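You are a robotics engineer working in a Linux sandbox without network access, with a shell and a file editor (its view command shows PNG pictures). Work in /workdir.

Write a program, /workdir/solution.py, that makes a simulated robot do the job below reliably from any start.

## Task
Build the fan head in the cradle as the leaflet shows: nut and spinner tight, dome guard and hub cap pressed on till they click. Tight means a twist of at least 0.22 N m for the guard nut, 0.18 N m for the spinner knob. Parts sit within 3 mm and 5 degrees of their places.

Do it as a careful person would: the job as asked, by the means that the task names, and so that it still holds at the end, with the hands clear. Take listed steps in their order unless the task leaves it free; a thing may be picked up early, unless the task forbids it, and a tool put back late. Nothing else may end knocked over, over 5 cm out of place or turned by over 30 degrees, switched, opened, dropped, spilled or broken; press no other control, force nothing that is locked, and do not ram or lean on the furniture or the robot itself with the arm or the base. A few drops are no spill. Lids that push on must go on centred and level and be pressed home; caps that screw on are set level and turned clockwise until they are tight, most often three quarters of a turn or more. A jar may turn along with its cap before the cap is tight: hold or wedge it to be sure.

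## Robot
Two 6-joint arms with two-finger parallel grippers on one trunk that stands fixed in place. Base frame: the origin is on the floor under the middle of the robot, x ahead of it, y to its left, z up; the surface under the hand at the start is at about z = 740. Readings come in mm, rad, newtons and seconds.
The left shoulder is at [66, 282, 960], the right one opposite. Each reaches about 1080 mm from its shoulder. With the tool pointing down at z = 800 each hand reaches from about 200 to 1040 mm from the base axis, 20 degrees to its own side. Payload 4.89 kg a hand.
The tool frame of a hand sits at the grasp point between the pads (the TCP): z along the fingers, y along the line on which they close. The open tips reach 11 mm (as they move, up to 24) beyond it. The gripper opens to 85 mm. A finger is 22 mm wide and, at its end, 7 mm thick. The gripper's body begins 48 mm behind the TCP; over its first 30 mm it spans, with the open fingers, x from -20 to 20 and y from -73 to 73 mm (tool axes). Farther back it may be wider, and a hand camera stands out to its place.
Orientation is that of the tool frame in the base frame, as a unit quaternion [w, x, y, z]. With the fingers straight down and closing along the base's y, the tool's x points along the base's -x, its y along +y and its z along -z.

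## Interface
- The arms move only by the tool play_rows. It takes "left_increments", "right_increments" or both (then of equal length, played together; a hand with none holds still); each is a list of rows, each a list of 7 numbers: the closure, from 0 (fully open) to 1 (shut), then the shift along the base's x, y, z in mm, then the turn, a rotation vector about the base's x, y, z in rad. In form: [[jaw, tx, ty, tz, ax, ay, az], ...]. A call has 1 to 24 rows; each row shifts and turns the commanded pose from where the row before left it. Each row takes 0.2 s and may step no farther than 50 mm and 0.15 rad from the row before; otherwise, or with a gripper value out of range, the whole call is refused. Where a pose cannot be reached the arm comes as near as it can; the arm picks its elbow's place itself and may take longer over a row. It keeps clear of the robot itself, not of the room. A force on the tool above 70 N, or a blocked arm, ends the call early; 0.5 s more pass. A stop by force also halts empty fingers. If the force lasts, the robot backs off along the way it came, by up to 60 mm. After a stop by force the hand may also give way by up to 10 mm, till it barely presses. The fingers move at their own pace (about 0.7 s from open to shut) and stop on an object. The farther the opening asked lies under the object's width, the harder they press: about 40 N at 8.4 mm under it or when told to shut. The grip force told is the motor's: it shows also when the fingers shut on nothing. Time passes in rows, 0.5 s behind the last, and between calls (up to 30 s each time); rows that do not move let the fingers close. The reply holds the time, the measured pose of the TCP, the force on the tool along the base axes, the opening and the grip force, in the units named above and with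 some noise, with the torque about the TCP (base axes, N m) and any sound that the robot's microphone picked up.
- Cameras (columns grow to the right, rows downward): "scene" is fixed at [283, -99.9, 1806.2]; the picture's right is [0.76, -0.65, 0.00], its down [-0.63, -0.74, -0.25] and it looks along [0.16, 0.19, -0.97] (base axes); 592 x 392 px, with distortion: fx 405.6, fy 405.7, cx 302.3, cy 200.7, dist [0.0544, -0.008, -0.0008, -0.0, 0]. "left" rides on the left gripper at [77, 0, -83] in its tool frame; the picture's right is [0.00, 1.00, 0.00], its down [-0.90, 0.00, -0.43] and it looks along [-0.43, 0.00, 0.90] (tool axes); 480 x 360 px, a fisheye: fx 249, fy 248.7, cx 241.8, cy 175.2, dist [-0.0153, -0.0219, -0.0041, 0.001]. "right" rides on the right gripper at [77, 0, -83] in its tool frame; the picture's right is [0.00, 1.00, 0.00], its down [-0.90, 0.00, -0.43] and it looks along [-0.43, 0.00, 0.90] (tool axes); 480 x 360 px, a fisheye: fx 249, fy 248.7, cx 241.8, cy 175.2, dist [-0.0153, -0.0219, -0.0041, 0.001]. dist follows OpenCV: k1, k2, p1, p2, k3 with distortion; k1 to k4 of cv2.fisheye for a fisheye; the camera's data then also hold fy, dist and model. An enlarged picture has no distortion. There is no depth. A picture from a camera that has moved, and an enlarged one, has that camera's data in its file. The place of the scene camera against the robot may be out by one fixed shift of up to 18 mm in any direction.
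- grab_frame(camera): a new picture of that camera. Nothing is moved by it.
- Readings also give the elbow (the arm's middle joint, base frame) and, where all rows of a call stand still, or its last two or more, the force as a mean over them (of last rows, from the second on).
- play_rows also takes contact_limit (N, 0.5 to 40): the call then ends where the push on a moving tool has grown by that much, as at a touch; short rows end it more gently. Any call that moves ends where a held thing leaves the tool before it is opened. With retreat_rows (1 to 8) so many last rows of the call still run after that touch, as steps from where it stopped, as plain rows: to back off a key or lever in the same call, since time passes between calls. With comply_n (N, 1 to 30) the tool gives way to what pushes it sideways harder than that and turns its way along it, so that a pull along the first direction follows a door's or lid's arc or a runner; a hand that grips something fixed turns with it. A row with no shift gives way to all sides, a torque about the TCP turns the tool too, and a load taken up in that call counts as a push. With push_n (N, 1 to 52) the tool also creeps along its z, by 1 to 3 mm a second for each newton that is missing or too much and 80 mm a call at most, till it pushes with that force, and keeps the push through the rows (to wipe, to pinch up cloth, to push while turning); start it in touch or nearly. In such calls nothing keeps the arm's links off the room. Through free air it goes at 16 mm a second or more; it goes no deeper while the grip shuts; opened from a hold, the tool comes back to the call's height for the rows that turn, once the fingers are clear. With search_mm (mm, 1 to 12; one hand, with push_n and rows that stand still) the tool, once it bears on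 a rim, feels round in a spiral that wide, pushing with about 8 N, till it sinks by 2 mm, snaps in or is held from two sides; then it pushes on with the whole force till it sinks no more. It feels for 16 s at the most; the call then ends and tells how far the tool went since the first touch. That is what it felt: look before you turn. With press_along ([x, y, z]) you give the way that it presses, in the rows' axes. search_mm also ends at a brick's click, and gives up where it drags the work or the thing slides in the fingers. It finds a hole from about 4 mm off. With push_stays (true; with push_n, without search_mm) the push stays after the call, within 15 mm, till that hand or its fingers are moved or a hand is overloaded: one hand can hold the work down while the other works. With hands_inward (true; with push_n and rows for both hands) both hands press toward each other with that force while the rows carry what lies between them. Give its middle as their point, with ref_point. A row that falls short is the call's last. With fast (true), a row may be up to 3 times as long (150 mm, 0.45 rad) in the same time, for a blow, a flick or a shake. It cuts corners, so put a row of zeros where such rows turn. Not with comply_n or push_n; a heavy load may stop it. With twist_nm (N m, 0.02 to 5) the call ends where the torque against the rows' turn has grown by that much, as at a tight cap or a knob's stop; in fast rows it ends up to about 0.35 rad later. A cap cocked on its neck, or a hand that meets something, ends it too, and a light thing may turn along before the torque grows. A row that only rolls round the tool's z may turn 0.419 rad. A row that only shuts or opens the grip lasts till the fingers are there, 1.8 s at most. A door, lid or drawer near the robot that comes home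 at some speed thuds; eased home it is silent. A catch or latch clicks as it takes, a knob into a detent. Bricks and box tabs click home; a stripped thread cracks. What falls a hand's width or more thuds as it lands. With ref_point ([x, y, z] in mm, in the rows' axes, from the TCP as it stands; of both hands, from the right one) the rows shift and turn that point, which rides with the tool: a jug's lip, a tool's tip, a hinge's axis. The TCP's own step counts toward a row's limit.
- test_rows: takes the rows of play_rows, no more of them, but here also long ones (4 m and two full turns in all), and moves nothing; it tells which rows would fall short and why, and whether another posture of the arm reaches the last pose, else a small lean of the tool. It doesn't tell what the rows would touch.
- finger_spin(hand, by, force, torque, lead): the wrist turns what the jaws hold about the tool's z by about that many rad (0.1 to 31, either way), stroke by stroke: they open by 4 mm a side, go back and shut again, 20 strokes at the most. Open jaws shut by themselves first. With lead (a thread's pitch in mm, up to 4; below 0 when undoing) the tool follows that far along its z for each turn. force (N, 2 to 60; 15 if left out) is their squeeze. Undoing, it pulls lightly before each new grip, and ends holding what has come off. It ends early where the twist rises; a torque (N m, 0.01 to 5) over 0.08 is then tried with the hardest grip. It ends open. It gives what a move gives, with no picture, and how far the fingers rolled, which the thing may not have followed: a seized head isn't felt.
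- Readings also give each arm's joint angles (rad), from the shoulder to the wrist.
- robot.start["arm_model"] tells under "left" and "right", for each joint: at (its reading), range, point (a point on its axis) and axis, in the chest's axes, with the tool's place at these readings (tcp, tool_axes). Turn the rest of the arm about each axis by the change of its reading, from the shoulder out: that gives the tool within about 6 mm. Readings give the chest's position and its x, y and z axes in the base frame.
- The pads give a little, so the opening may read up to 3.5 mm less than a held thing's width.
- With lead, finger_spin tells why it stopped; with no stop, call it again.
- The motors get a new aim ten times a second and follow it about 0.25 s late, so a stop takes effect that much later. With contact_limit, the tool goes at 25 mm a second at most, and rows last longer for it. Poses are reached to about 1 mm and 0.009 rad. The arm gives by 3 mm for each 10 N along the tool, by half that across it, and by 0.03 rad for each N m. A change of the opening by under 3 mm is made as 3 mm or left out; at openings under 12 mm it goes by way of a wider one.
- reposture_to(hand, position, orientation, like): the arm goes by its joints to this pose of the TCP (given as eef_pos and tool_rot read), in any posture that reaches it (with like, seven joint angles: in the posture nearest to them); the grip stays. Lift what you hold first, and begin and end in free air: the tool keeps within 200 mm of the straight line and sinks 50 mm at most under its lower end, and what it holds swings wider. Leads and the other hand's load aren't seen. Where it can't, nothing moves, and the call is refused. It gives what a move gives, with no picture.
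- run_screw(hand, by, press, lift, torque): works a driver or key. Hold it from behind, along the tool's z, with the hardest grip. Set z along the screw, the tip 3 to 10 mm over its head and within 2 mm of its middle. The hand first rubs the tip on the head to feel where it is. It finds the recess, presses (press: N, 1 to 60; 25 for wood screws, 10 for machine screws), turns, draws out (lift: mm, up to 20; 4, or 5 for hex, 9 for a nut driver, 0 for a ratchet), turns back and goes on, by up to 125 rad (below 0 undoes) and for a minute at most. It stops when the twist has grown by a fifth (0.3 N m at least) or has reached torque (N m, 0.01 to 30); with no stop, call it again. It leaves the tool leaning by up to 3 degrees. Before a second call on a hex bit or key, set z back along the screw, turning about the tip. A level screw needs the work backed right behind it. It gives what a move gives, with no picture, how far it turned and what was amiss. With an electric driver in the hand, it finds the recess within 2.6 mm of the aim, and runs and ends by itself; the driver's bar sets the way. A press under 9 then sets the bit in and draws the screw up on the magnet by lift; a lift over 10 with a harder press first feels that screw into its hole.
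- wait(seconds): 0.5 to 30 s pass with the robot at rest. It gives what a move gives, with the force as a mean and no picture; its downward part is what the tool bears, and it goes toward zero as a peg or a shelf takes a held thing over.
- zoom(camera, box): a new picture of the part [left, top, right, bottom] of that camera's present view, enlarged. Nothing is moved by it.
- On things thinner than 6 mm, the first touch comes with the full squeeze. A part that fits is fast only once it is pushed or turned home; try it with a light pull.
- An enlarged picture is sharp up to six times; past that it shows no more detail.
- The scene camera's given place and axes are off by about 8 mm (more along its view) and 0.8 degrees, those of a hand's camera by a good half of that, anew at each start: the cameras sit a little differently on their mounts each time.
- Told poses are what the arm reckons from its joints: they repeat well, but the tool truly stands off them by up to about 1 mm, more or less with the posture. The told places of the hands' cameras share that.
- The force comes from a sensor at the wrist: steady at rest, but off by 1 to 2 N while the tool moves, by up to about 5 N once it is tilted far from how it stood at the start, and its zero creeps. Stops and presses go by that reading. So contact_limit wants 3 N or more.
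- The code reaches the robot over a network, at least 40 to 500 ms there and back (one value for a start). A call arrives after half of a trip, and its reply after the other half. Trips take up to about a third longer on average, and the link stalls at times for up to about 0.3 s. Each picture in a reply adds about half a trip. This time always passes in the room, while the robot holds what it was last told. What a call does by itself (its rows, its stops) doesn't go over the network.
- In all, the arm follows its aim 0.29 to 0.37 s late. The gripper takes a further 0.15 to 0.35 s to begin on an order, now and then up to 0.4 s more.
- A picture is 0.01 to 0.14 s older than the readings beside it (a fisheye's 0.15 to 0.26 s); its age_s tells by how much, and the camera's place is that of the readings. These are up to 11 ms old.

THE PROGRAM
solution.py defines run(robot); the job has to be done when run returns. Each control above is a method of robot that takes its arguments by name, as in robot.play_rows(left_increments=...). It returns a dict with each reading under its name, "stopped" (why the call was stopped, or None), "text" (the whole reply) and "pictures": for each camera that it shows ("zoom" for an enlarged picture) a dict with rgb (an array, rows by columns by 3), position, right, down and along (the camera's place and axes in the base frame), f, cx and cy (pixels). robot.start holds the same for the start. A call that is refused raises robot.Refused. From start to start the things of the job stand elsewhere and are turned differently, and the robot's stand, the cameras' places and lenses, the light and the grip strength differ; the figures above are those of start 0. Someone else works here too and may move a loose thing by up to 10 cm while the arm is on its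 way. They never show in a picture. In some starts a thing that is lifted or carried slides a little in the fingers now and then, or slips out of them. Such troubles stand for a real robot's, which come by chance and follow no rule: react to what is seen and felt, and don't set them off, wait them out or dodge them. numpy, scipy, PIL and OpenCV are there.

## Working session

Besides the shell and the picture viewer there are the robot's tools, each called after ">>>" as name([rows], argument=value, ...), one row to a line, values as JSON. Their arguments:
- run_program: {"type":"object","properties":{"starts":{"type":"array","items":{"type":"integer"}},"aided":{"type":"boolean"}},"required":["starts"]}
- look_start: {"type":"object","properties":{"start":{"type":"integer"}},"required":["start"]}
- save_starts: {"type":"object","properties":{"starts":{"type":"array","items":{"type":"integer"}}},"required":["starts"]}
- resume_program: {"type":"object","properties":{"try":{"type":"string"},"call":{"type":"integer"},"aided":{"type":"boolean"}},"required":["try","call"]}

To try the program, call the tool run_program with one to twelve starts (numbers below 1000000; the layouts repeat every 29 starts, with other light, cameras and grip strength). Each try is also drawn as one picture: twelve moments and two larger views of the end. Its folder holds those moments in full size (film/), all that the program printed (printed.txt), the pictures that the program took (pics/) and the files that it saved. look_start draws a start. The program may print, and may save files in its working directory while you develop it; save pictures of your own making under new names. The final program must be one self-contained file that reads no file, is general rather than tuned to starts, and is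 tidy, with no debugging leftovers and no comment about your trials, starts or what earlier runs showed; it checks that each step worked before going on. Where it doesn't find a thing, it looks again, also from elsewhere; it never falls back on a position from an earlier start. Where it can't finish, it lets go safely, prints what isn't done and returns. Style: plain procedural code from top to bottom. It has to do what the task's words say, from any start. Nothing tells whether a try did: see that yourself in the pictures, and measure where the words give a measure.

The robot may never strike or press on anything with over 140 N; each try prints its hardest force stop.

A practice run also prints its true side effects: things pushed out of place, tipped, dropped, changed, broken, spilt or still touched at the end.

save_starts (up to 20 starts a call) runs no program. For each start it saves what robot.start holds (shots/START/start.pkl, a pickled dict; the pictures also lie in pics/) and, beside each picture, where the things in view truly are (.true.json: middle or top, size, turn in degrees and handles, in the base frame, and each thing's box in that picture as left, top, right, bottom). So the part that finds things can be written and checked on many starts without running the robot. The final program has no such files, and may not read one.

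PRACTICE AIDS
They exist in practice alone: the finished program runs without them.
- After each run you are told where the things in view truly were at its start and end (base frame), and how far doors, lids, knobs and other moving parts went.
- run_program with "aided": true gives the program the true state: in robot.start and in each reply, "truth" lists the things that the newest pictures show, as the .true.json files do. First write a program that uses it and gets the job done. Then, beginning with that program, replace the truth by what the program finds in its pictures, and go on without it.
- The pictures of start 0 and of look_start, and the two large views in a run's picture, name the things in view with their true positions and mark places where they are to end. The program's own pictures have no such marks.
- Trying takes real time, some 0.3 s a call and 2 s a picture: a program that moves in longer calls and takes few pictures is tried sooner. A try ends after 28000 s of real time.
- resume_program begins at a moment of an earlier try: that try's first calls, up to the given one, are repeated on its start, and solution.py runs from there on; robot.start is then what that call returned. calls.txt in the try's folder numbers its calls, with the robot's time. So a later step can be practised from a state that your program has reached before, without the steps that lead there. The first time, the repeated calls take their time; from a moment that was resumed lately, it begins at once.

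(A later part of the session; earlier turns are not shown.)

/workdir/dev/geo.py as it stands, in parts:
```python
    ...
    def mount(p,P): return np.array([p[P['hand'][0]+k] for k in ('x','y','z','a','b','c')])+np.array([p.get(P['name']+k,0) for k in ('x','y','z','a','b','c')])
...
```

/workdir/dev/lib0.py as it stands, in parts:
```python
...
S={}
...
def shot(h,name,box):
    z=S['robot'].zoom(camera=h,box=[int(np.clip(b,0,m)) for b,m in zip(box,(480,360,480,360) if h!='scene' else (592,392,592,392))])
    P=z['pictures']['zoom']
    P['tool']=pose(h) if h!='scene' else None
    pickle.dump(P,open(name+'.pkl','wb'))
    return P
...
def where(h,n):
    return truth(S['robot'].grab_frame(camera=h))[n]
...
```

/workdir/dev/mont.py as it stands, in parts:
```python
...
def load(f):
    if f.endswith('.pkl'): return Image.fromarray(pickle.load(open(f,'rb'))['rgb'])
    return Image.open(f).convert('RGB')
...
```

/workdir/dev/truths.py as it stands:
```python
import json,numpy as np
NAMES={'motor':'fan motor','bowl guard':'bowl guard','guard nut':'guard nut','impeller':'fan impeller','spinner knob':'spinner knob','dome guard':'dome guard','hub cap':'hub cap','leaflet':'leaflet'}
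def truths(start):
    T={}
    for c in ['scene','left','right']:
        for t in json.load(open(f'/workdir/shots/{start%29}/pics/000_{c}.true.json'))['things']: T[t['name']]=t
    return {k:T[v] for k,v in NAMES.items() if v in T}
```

View /workdir/dev/m1.png

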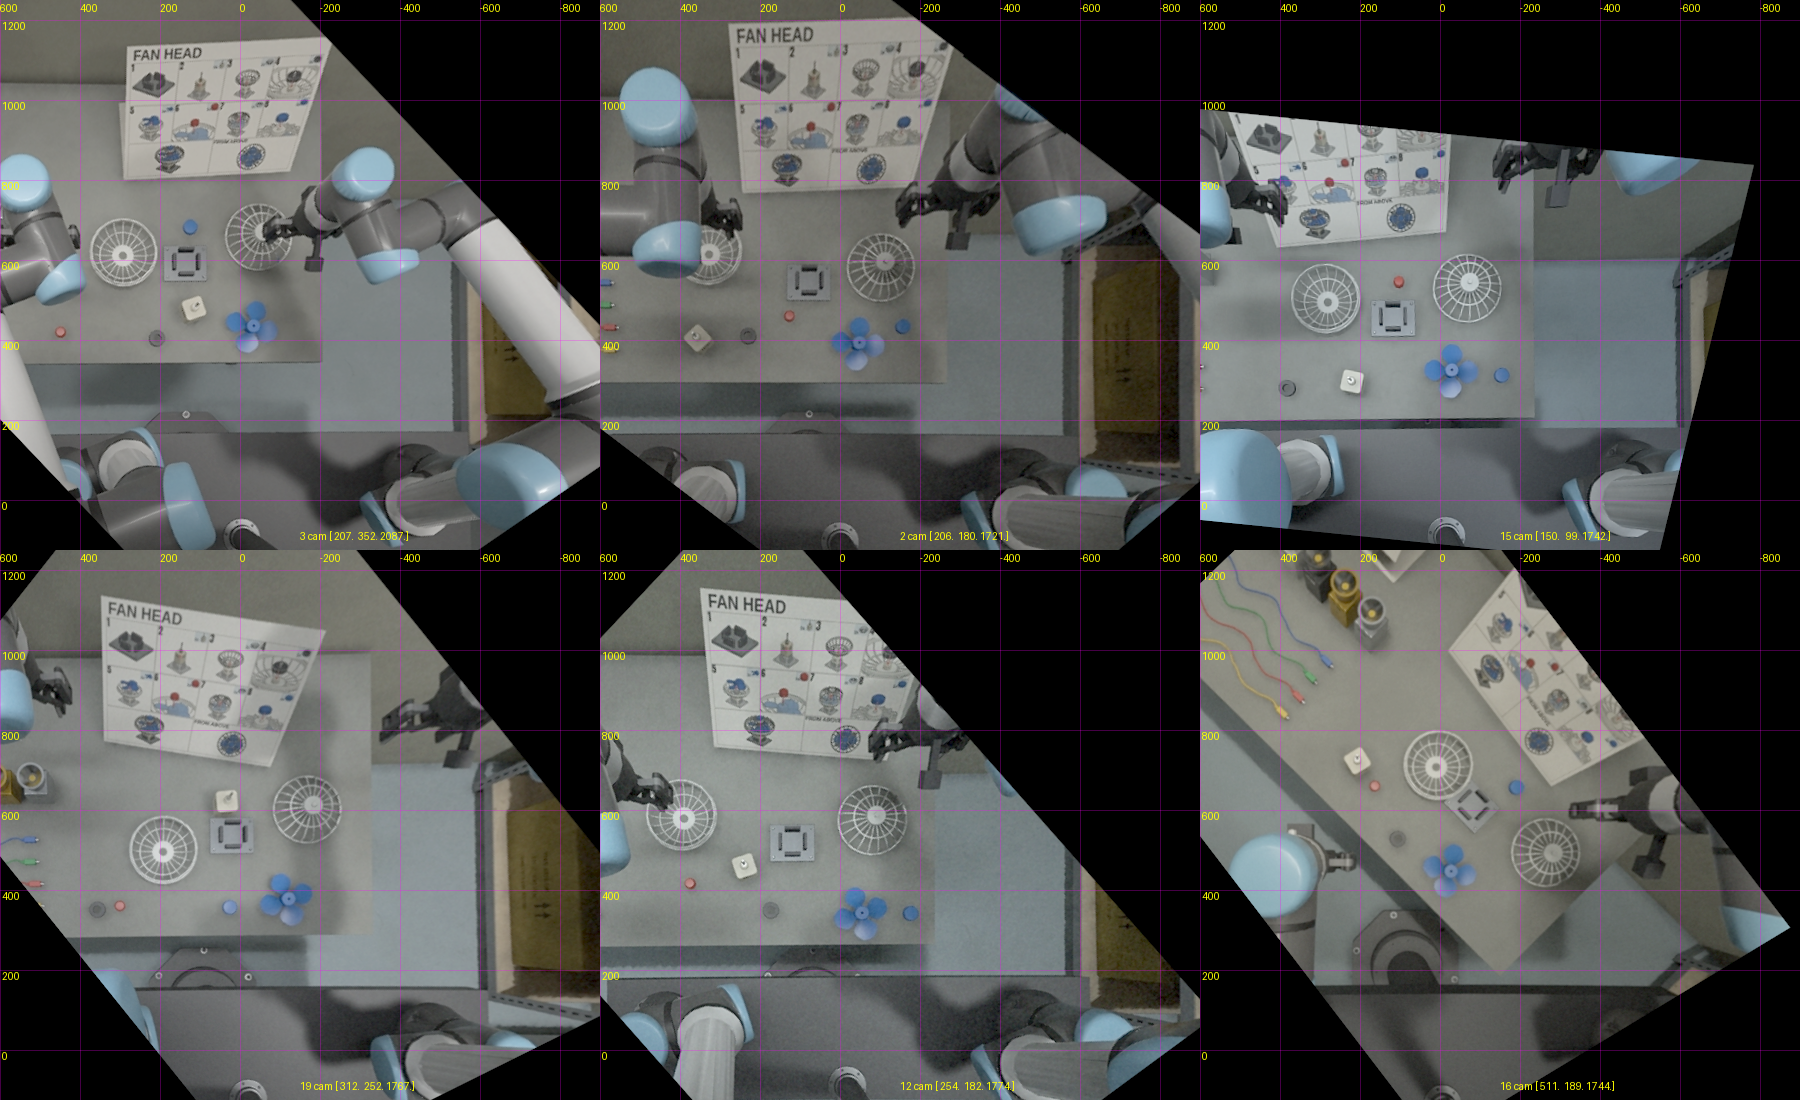

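```bash
cd /workdir; cat > src/a_vision.py <<'EOF'
import cv2
import numpy as np
from scipy.spatial.transform import Rotation

TABLE = 740.0
UP = np.array([0.0, 0.0, 1.0])


def rot(vector):
    return Rotation.from_rotvec(vector).as_matrix()


def about_z(angle):
    return rot([0, 0, angle])


# An outline is an array of edge elements in the part's frame (mm, z from its foot). Each element has
# four vectors: where the edge shows when its wall faces the camera, where it shows when the wall
# faces away, the level direction out of the part, and the wall's normal.

def elements(base, out, near, far):
    """near and far are (distance along out, height) from the base points."""
    base, out = np.broadcast_arrays(np.array(base, float), np.array(out, float))
    (a, low), (b, high) = near, far or near
    return np.stack([base + a * out + low * UP, base + b * out + high * UP, out, (high - low) * out + (a - b) * UP], axis=1)


def ring(count, near, far=None, hole=False):
    angle = (np.arange(count) + 0.5) * 2 * np.pi / count
    out = np.stack([np.cos(angle), np.sin(angle), 0 * angle], axis=1)
    if hole:
        return elements([0, 0, 0], -out, (-near[0], near[1]), far and (-far[0], far[1]))
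    return elements([0, 0, 0], out, near, far)


def side(count, half, near, far=None, hole=False):
    base = np.outer(np.linspace(-half, half, count), [0, 1, 0])
    if hole:
        return elements(base, [-1, 0, 0], (-near[0], near[1]), far and (-far[0], far[1]))
    return elements(base, [1, 0, 0], near, far)


def fourfold(*pieces):
    return np.vstack([piece @ about_z(k * np.pi / 2).T for k in range(4) for piece in pieces])


def blade():
    edge = ring(20, (24, -1), (24, 1))[np.r_[0:7, 13:20]]
    edge[:, :2] += [41, 0, 10] + 0.32 * edge[:, :2, 1:2] * UP
    return edge


LOOKS = {
    'cradle': ('dark', 90, fourfold(side(8, 16, (33.8, 8), (33.8, 30)), side(8, 16, (25.5, 8), (27.7, 30), hole=True))),
    'motor': ('bright', 90, fourfold(side(10, 18, (25, 54)), elements([[18, 18, 0]], [0.7071, 0.7071, 0], (7, 54), None))),
    'bowl guard': ('light', 0, np.vstack([ring(30, (26.6, 2.5)), ring(20, (10.3, 2.5), hole=True),
                                          ring(30, (81, 39)), ring(30, (78, 39), hole=True)])),
    'guard nut': ('dark', 0, np.vstack([ring(44, (19.8, 0), (19.6, 12)), ring(16, (10.2, 0), (10.2, 12.5), hole=True)])),
    'impeller': ('blue', 90, fourfold(blade())),
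    'spinner knob': ('red', 0, ring(40, (13, 0), (13, 12))),
    'dome guard': ('light', 0, np.vstack([ring(30, (21, 50)), ring(20, (51.5, 39)), ring(20, (48.5, 39), hole=True),
                                          ring(20, (84.7, 10)), ring(20, (81.7, 10), hole=True)])),
    'hub cap': ('blue', 0, ring(44, (18, 0), (18, 10))),
}


def prepare(shot, mount):
    u, _, vt = np.linalg.svd(np.array([shot['right'], shot['down'], shot['along']], float).T)
    axes = u @ vt
    rgb = cv2.GaussianBlur(np.asarray(shot['rgb'], np.float32), (0, 0), 0.8)
    r, g, b = np.log(rgb + 12).transpose(2, 0, 1)
    light = (r + g + b) / 3
    light = (light - np.median(light)) / 0.1
    return {'eye': np.array(shot['position'], float) + axes @ mount[:3], 'axes': axes @ rot(mount[3:]),
            'f': float(shot['f']), 'centre': np.array([shot['cx'], shot['cy']], float), 'rgb': rgb,
            'light': light, 'bright': np.maximum(light, 0) / 2, 'dark': np.maximum(-light + 1, 0), 'red': (r - g) / 0.3, 'blue': (b - r) / 0.3}


def project(pic, points):
    seen = (points - pic['eye']) @ pic['axes']
    return seen[..., :2] / seen[..., 2:] * pic['f'] + pic['centre']


def sample(image, columns, rows):
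    return cv2.remap(image, np.float32(columns), np.float32(rows), cv2.INTER_LINEAR, borderValue=(np.nan,) * 3)


def match(pic, name, places, turn, gap):
    """For each of the places, the share of the part's outline that the picture shows there."""
    channel, _, outline = LOOKS[name]
    near, far, out, wall = np.float32(outline @ turn.T @ pic['axes']).transpose(1, 0, 2)
    scores = []
    for block in np.array_split(np.float32((places - pic['eye']) @ pic['axes']), len(places) // 500 + 1):
        facing = block @ wall.T + (far * wall).sum(axis=1) < 0
        seen = [block[:, k, None] + np.where(facing, near[:, k], far[:, k]) for k in range(3)]
        sides = []
        for step in (-gap * out, gap * out):
            scale = pic['f'] / (seen[2] + step[:, 2])
            sides.append(sample(pic[channel], *((seen[k] + step[:, k]) * scale + float(pic['centre'][k]) for k in range(2))))
        scores.append(np.nan_to_num(np.tanh(sides[0] - sides[1])).mean(axis=1))
    return np.concatenate(scores)


def grid(reach, step):
    ticks = np.arange(-reach, reach + step / 2, step)
    return np.array([(x, y, 0) for x in ticks for y in ticks])


def detect(pic, name, around, reach, count=4):
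    period = LOOKS[name][1]
    places = around + grid(reach, 3)
    pixels = project(pic, places)
    places = places[((pixels > 0) & (pixels < pic['rgb'].shape[1::-1])).all(axis=1)]
    yaws = np.radians(np.arange(0, period or 1, 10))
    scores = np.array([match(pic, name, places, about_z(yaw), 2.5) for yaw in yaws])
    found = []
    for _ in range(count):
        k, i = np.unravel_index(scores.argmax(), scores.shape)
        scores[:, np.linalg.norm(places - places[i], axis=1) < 12] = -1
        near = places[i] + grid(4, 0.8)
        tries = [(match(pic, name, near, about_z(yaw), 1.6), yaw) for yaw in yaws[k] + np.radians(np.arange(-8, 9, 2) if period else [0])]
        fine, yaw = max(tries, key=lambda t: t[0].max())
        found.append((fine.max(), near[fine.argmax()], yaw))
    return sorted(found, key=lambda f: -f[0])
EOF
cat > dev/t1.py <<'EOF'
import sys,pickle,time,glob
sys.path.insert(0,'/workdir/src'); sys.path.insert(0,'/workdir/dev')
from a_vision import *
from truths import truths
from multiprocessing import Pool
cv2.setNumThreads(1)
def job(s):
    T=truths(s); out={}
    for f in sorted(glob.glob(f'/workdir/runs/022_start{s}/[lr]?.pkl')):
        pic=prepare(pickle.load(open(f,'rb')),np.zeros(6))
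        c=np.array([pic['eye'][0]+100,pic['eye'][1],TABLE])
        for n in LOOKS:
            out.setdefault(n,[]).extend(detect(pic,n,c,300))
    res={}
    for n,F in out.items():
        F.sort(key=lambda f:-f[0])
        t=np.array(T[n]['centre'][:2]) if n in T else F[0][1][:2]
        good=[f for f in F if np.linalg.norm(f[1][:2]-t)<18]; bad=[f for f in F if np.linalg.norm(f[1][:2]-t)>=18]
        res[n]=(good[0][0] if good else 0,bad[0][0],bad[0][1][:2])
    return res
if __name__=='__main__':
    t=time.time(); S=list(map(int,sys.argv[1:]))
    with Pool(2) as p: R=p.map(job,S)
    for n in LOOKS: print(f'{n:13s}',' '.join('%2.0f/%2.0f'%(min(99,100*r[n][0]),100*r[n][1]) for r in R))
    for n in LOOKS: k=np.argmax([r[n][1] for r in R]); print(n,S[k],R[k][n][2].round(),end='; ')
    print(time.time()-t)
EOF
OMP_NUM_THREADS=1 python3 dev/t1.py $(seq 29 40)
```

```text
cradle        99/57 99/56 99/55 99/64 99/52 99/64 99/59 99/56 99/59 99/50 99/56 99/54
motor         99/55 95/56 99/52 99/53 91/62 96/54 98/52 97/51 94/55 99/55 98/49 99/55
bowl guard    98/42 77/34 94/44 72/35 77/31 99/34 98/38 97/54 95/33 98/33 93/38 98/38
guard nut     56/62 74/70 79/67 81/60 61/71 87/76 60/72 68/64 80/72 81/70 73/67 80/62
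impeller      59/41 77/44 80/44 87/44 83/44 88/44 89/45 70/44 91/44 86/43 82/44 80/46
spinner knob  96/62 97/48 97/47 97/46 95/53 97/53 97/50 97/61 97/58 96/53 98/56 95/55
dome guard    99/40 99/58 99/35 81/35 61/47 63/35 72/41 99/29 76/37 75/26 98/39 99/26
hub cap       96/61 97/57 98/64 95/69 97/58 97/59 96/56 97/56 97/57 99/65 97/65 97/64
cradle 34 [600. 694.]; motor 33 [668. 281.]; bowl guard 36 [ 473. -190.]; guard nut 34 [647. 164.]; impeller 40 [458. -79.]; spinner knob 29 [884.  97.]; dome guard 30 [471. 198.]; hub cap 32 [470. -49.]; 63.03102731704712
```

```bash
cd /workdir; cat > dev/t2.py <<'EOF'
import sys,pickle,time,glob
sys.path.insert(0,'/workdir/src'); sys.path.insert(0,'/workdir/dev')
from a_vision import *
from truths import truths
from PIL import Image,ImageDraw
n=sys.argv[1]; ims=[]
for s in map(int,sys.argv[2:]):
    T=truths(s)
    for f in sorted(glob.glob(f'/workdir/runs/022_start{s}/[lr]?.pkl')):
        P=pickle.load(open(f,'rb')); pic=prepare(P,np.zeros(6))
        c=np.array([*T[n]['centre'][:2],TABLE]); u=project(pic,c)
        if not((u>25).all() and (u<455).all()): continue
        F=detect(pic,n,c,15,1)[0]; u=project(pic,F[1]+[0,0,6]); w=40
        im=Image.fromarray(P['rgb']).crop((u[0]-w,u[1]-w,u[0]+w,u[1]+w)).resize((200,200),Image.BICUBIC).point(lambda v:int(255*(v/255)**0.7))
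        d=F[1]-pic['eye']
        ImageDraw.Draw(im).text((2,2),f"{s} {f[-6:-4]} {F[0]:.2f} ang {np.degrees(np.arctan2(np.hypot(d[0],d[1]),-d[2])):.0f}",fill=(255,255,0)); ims.append(im)
W=Image.new('RGB',(1800,200*((len(ims)+8)//9)))
for k,im in enumerate(ims): W.paste(im,(200*(k%9),200*(k//9)))
W.save('/workdir/dev/m1.png')
EOF
python3 dev/t2.py "guard nut" $(seq 29 40)
```

```text
(no output)
```

View /workdir/dev/m1.png

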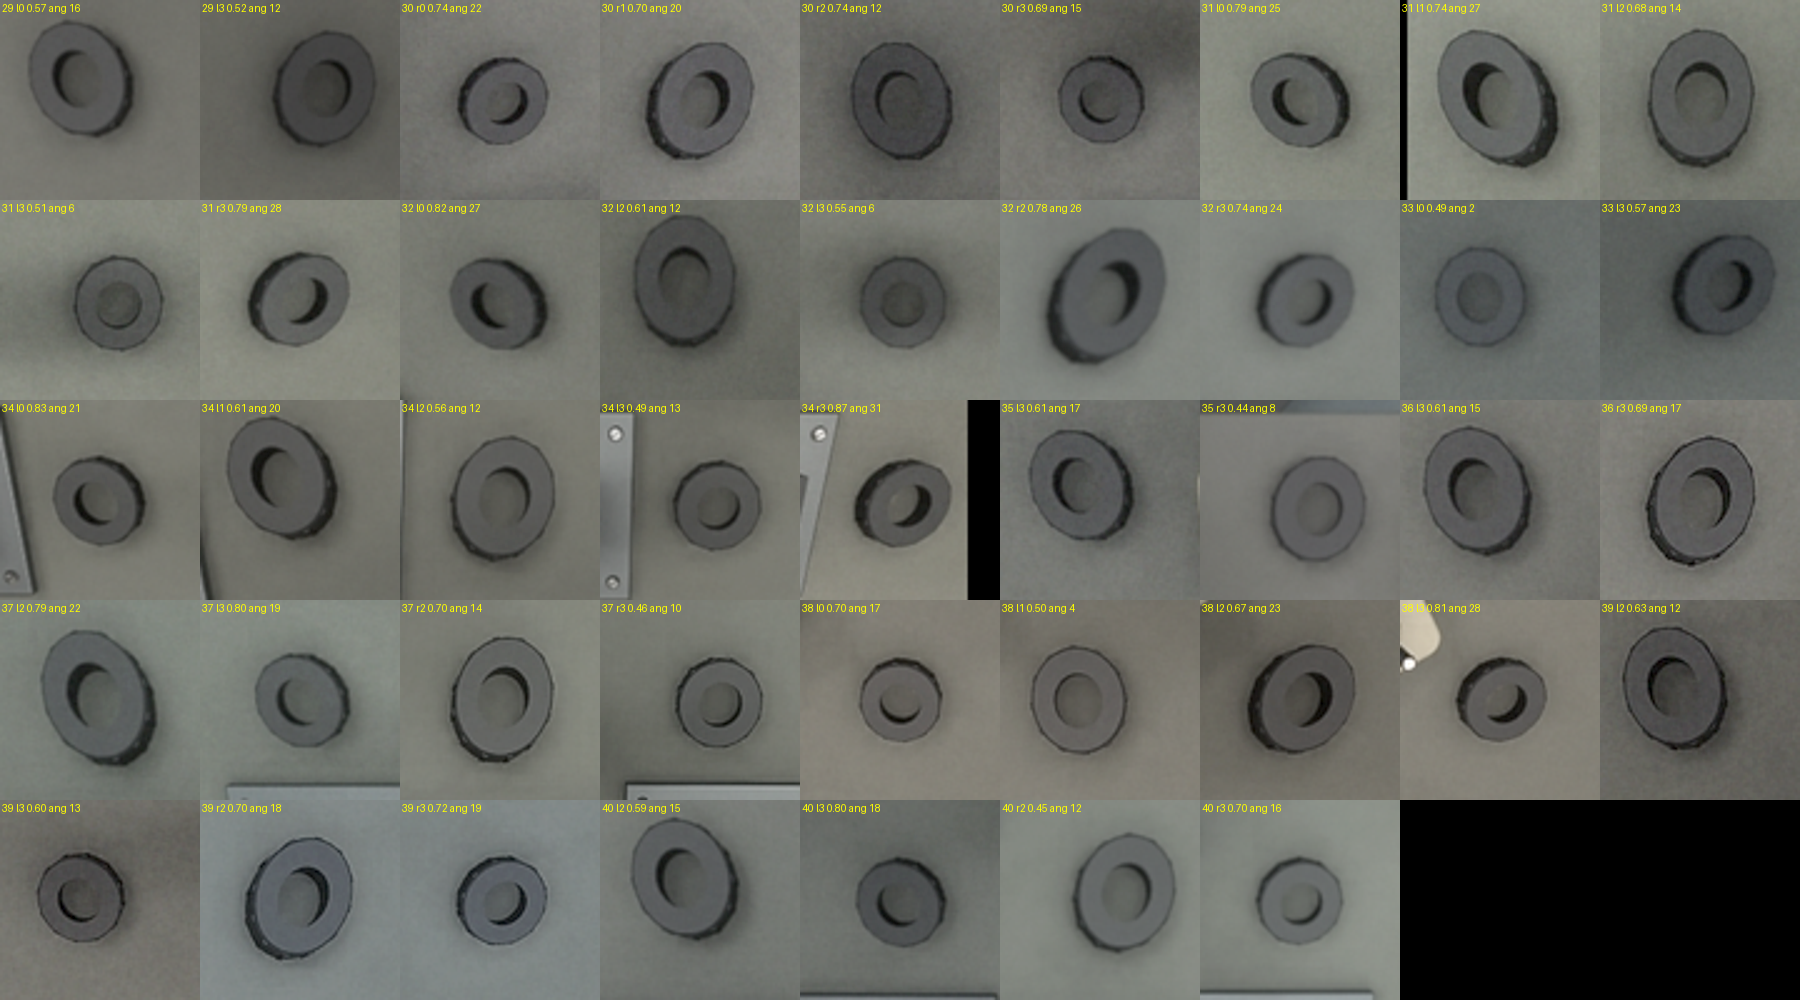

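```bash
cd /workdir; cat > dev/t3.py <<'EOF'
import sys,pickle,time,glob
sys.path.insert(0,'/workdir/src'); sys.path.insert(0,'/workdir/dev')
from a_vision import *
import a_vision
from truths import truths
from multiprocessing import Pool
cv2.setNumThreads(1)
def variants(pic):
    r,g,b=np.log(pic['rgb']+12).transpose(2,0,1)
    L=(r+g+b)/3; L=L-np.median(L); c=b-(r+g)/2; c=c-np.median(c); d=r-g; d=d-np.median(d)
    bad=(L>0.33)|(abs(c)>0.25)|(abs(d)>0.15)
    bad2=cv2.dilate(bad.astype(np.uint8),np.ones((5,5),np.uint8))>0
    m=lambda x,bad=bad:np.where(bad,np.nan,x).astype(np.float32)
    return [m(-L/0.1),m(-L/0.05),m(-L/0.05,bad2),m((c-L)/0.05,bad2),m((2*c-L)/0.07,bad2),m((2*c-L)/0.12,bad2)]
n='guard nut'
def job(s):
    T=truths(s); out={}
    t=np.array(T[n]['centre'][:2])
    for f in sorted(glob.glob(f'/workdir/runs/022_start{s}/[lr]?.pkl')):
        pic=prepare(pickle.load(open(f,'rb')),np.zeros(6))
        c=np.array([pic['eye'][0]+100,pic['eye'][1],TABLE])
        for k,v in enumerate(variants(pic)):
            pic['dark']=v; out.setdefault(k,[]).extend(detect(pic,n,c,300))
    res={}
    for k,F in out.items():
        F.sort(key=lambda f:-f[0])
        good=[f for f in F if np.linalg.norm(f[1][:2]-t)<18]; bad=[f for f in F if np.linalg.norm(f[1][:2]-t)>=18]
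        res[k]=(good[0][0] if good else 0,bad[0][0],bad[0][1][:2],good[-1][0] if good else 0)
    return res
if __name__=='__main__':
    S=list(range(29,41))
    with Pool(2) as p: R=p.map(job,S)
    for k in R[0]:
        print(k,' '.join('%2.0f/%2.0f'%(min(99,100*r[k][0]),100*r[k][1]) for r in R),[(S[i],R[i][k][2].round().tolist()) for i in np.argsort([-r[k][1] for r in R])[:3]])
EOF
OMP_NUM_THREADS=1 python3 dev/t3.py
```

```text
0 56/63 74/64 79/53 81/58 61/60 87/55 60/56 68/56 80/61 81/56 73/54 80/55 [(30, [622.0, -30.0]), (29, [574.0, -170.0]), (37, [305.0, -294.0])]
1 70/68 73/75 75/59 81/66 75/64 90/64 70/65 69/65 80/70 82/65 73/59 85/62 [(30, [621.0, -30.0]), (37, [402.0, -293.0]), (29, [574.0, -170.0])]
2 70/68 73/66 75/59 81/66 75/66 90/64 70/65 69/64 80/70 82/65 73/59 85/59 [(37, [402.0, -293.0]), (29, [574.0, -170.0]), (32, [548.0, 129.0])]
3 71/69 82/67 86/59 88/67 73/71 93/64 72/64 80/66 89/69 91/64 76/60 93/60 [(33, [474.0, 41.0]), (29, [573.0, -169.0]), (37, [402.0, -293.0])]
4 78/68 90/64 92/56 92/64 79/67 95/59 75/60 87/60 93/63 94/59 85/60 96/61 [(29, [573.0, -169.0]), (33, [475.0, 41.0]), (30, [564.0, -246.0])]
5 77/62 87/58 89/52 89/56 77/55 92/52 79/53 83/53 90/54 91/53 84/53 91/52 [(29, [573.0, -169.0]), (30, [565.0, -246.0]), (32, [544.0, 116.0])]
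```

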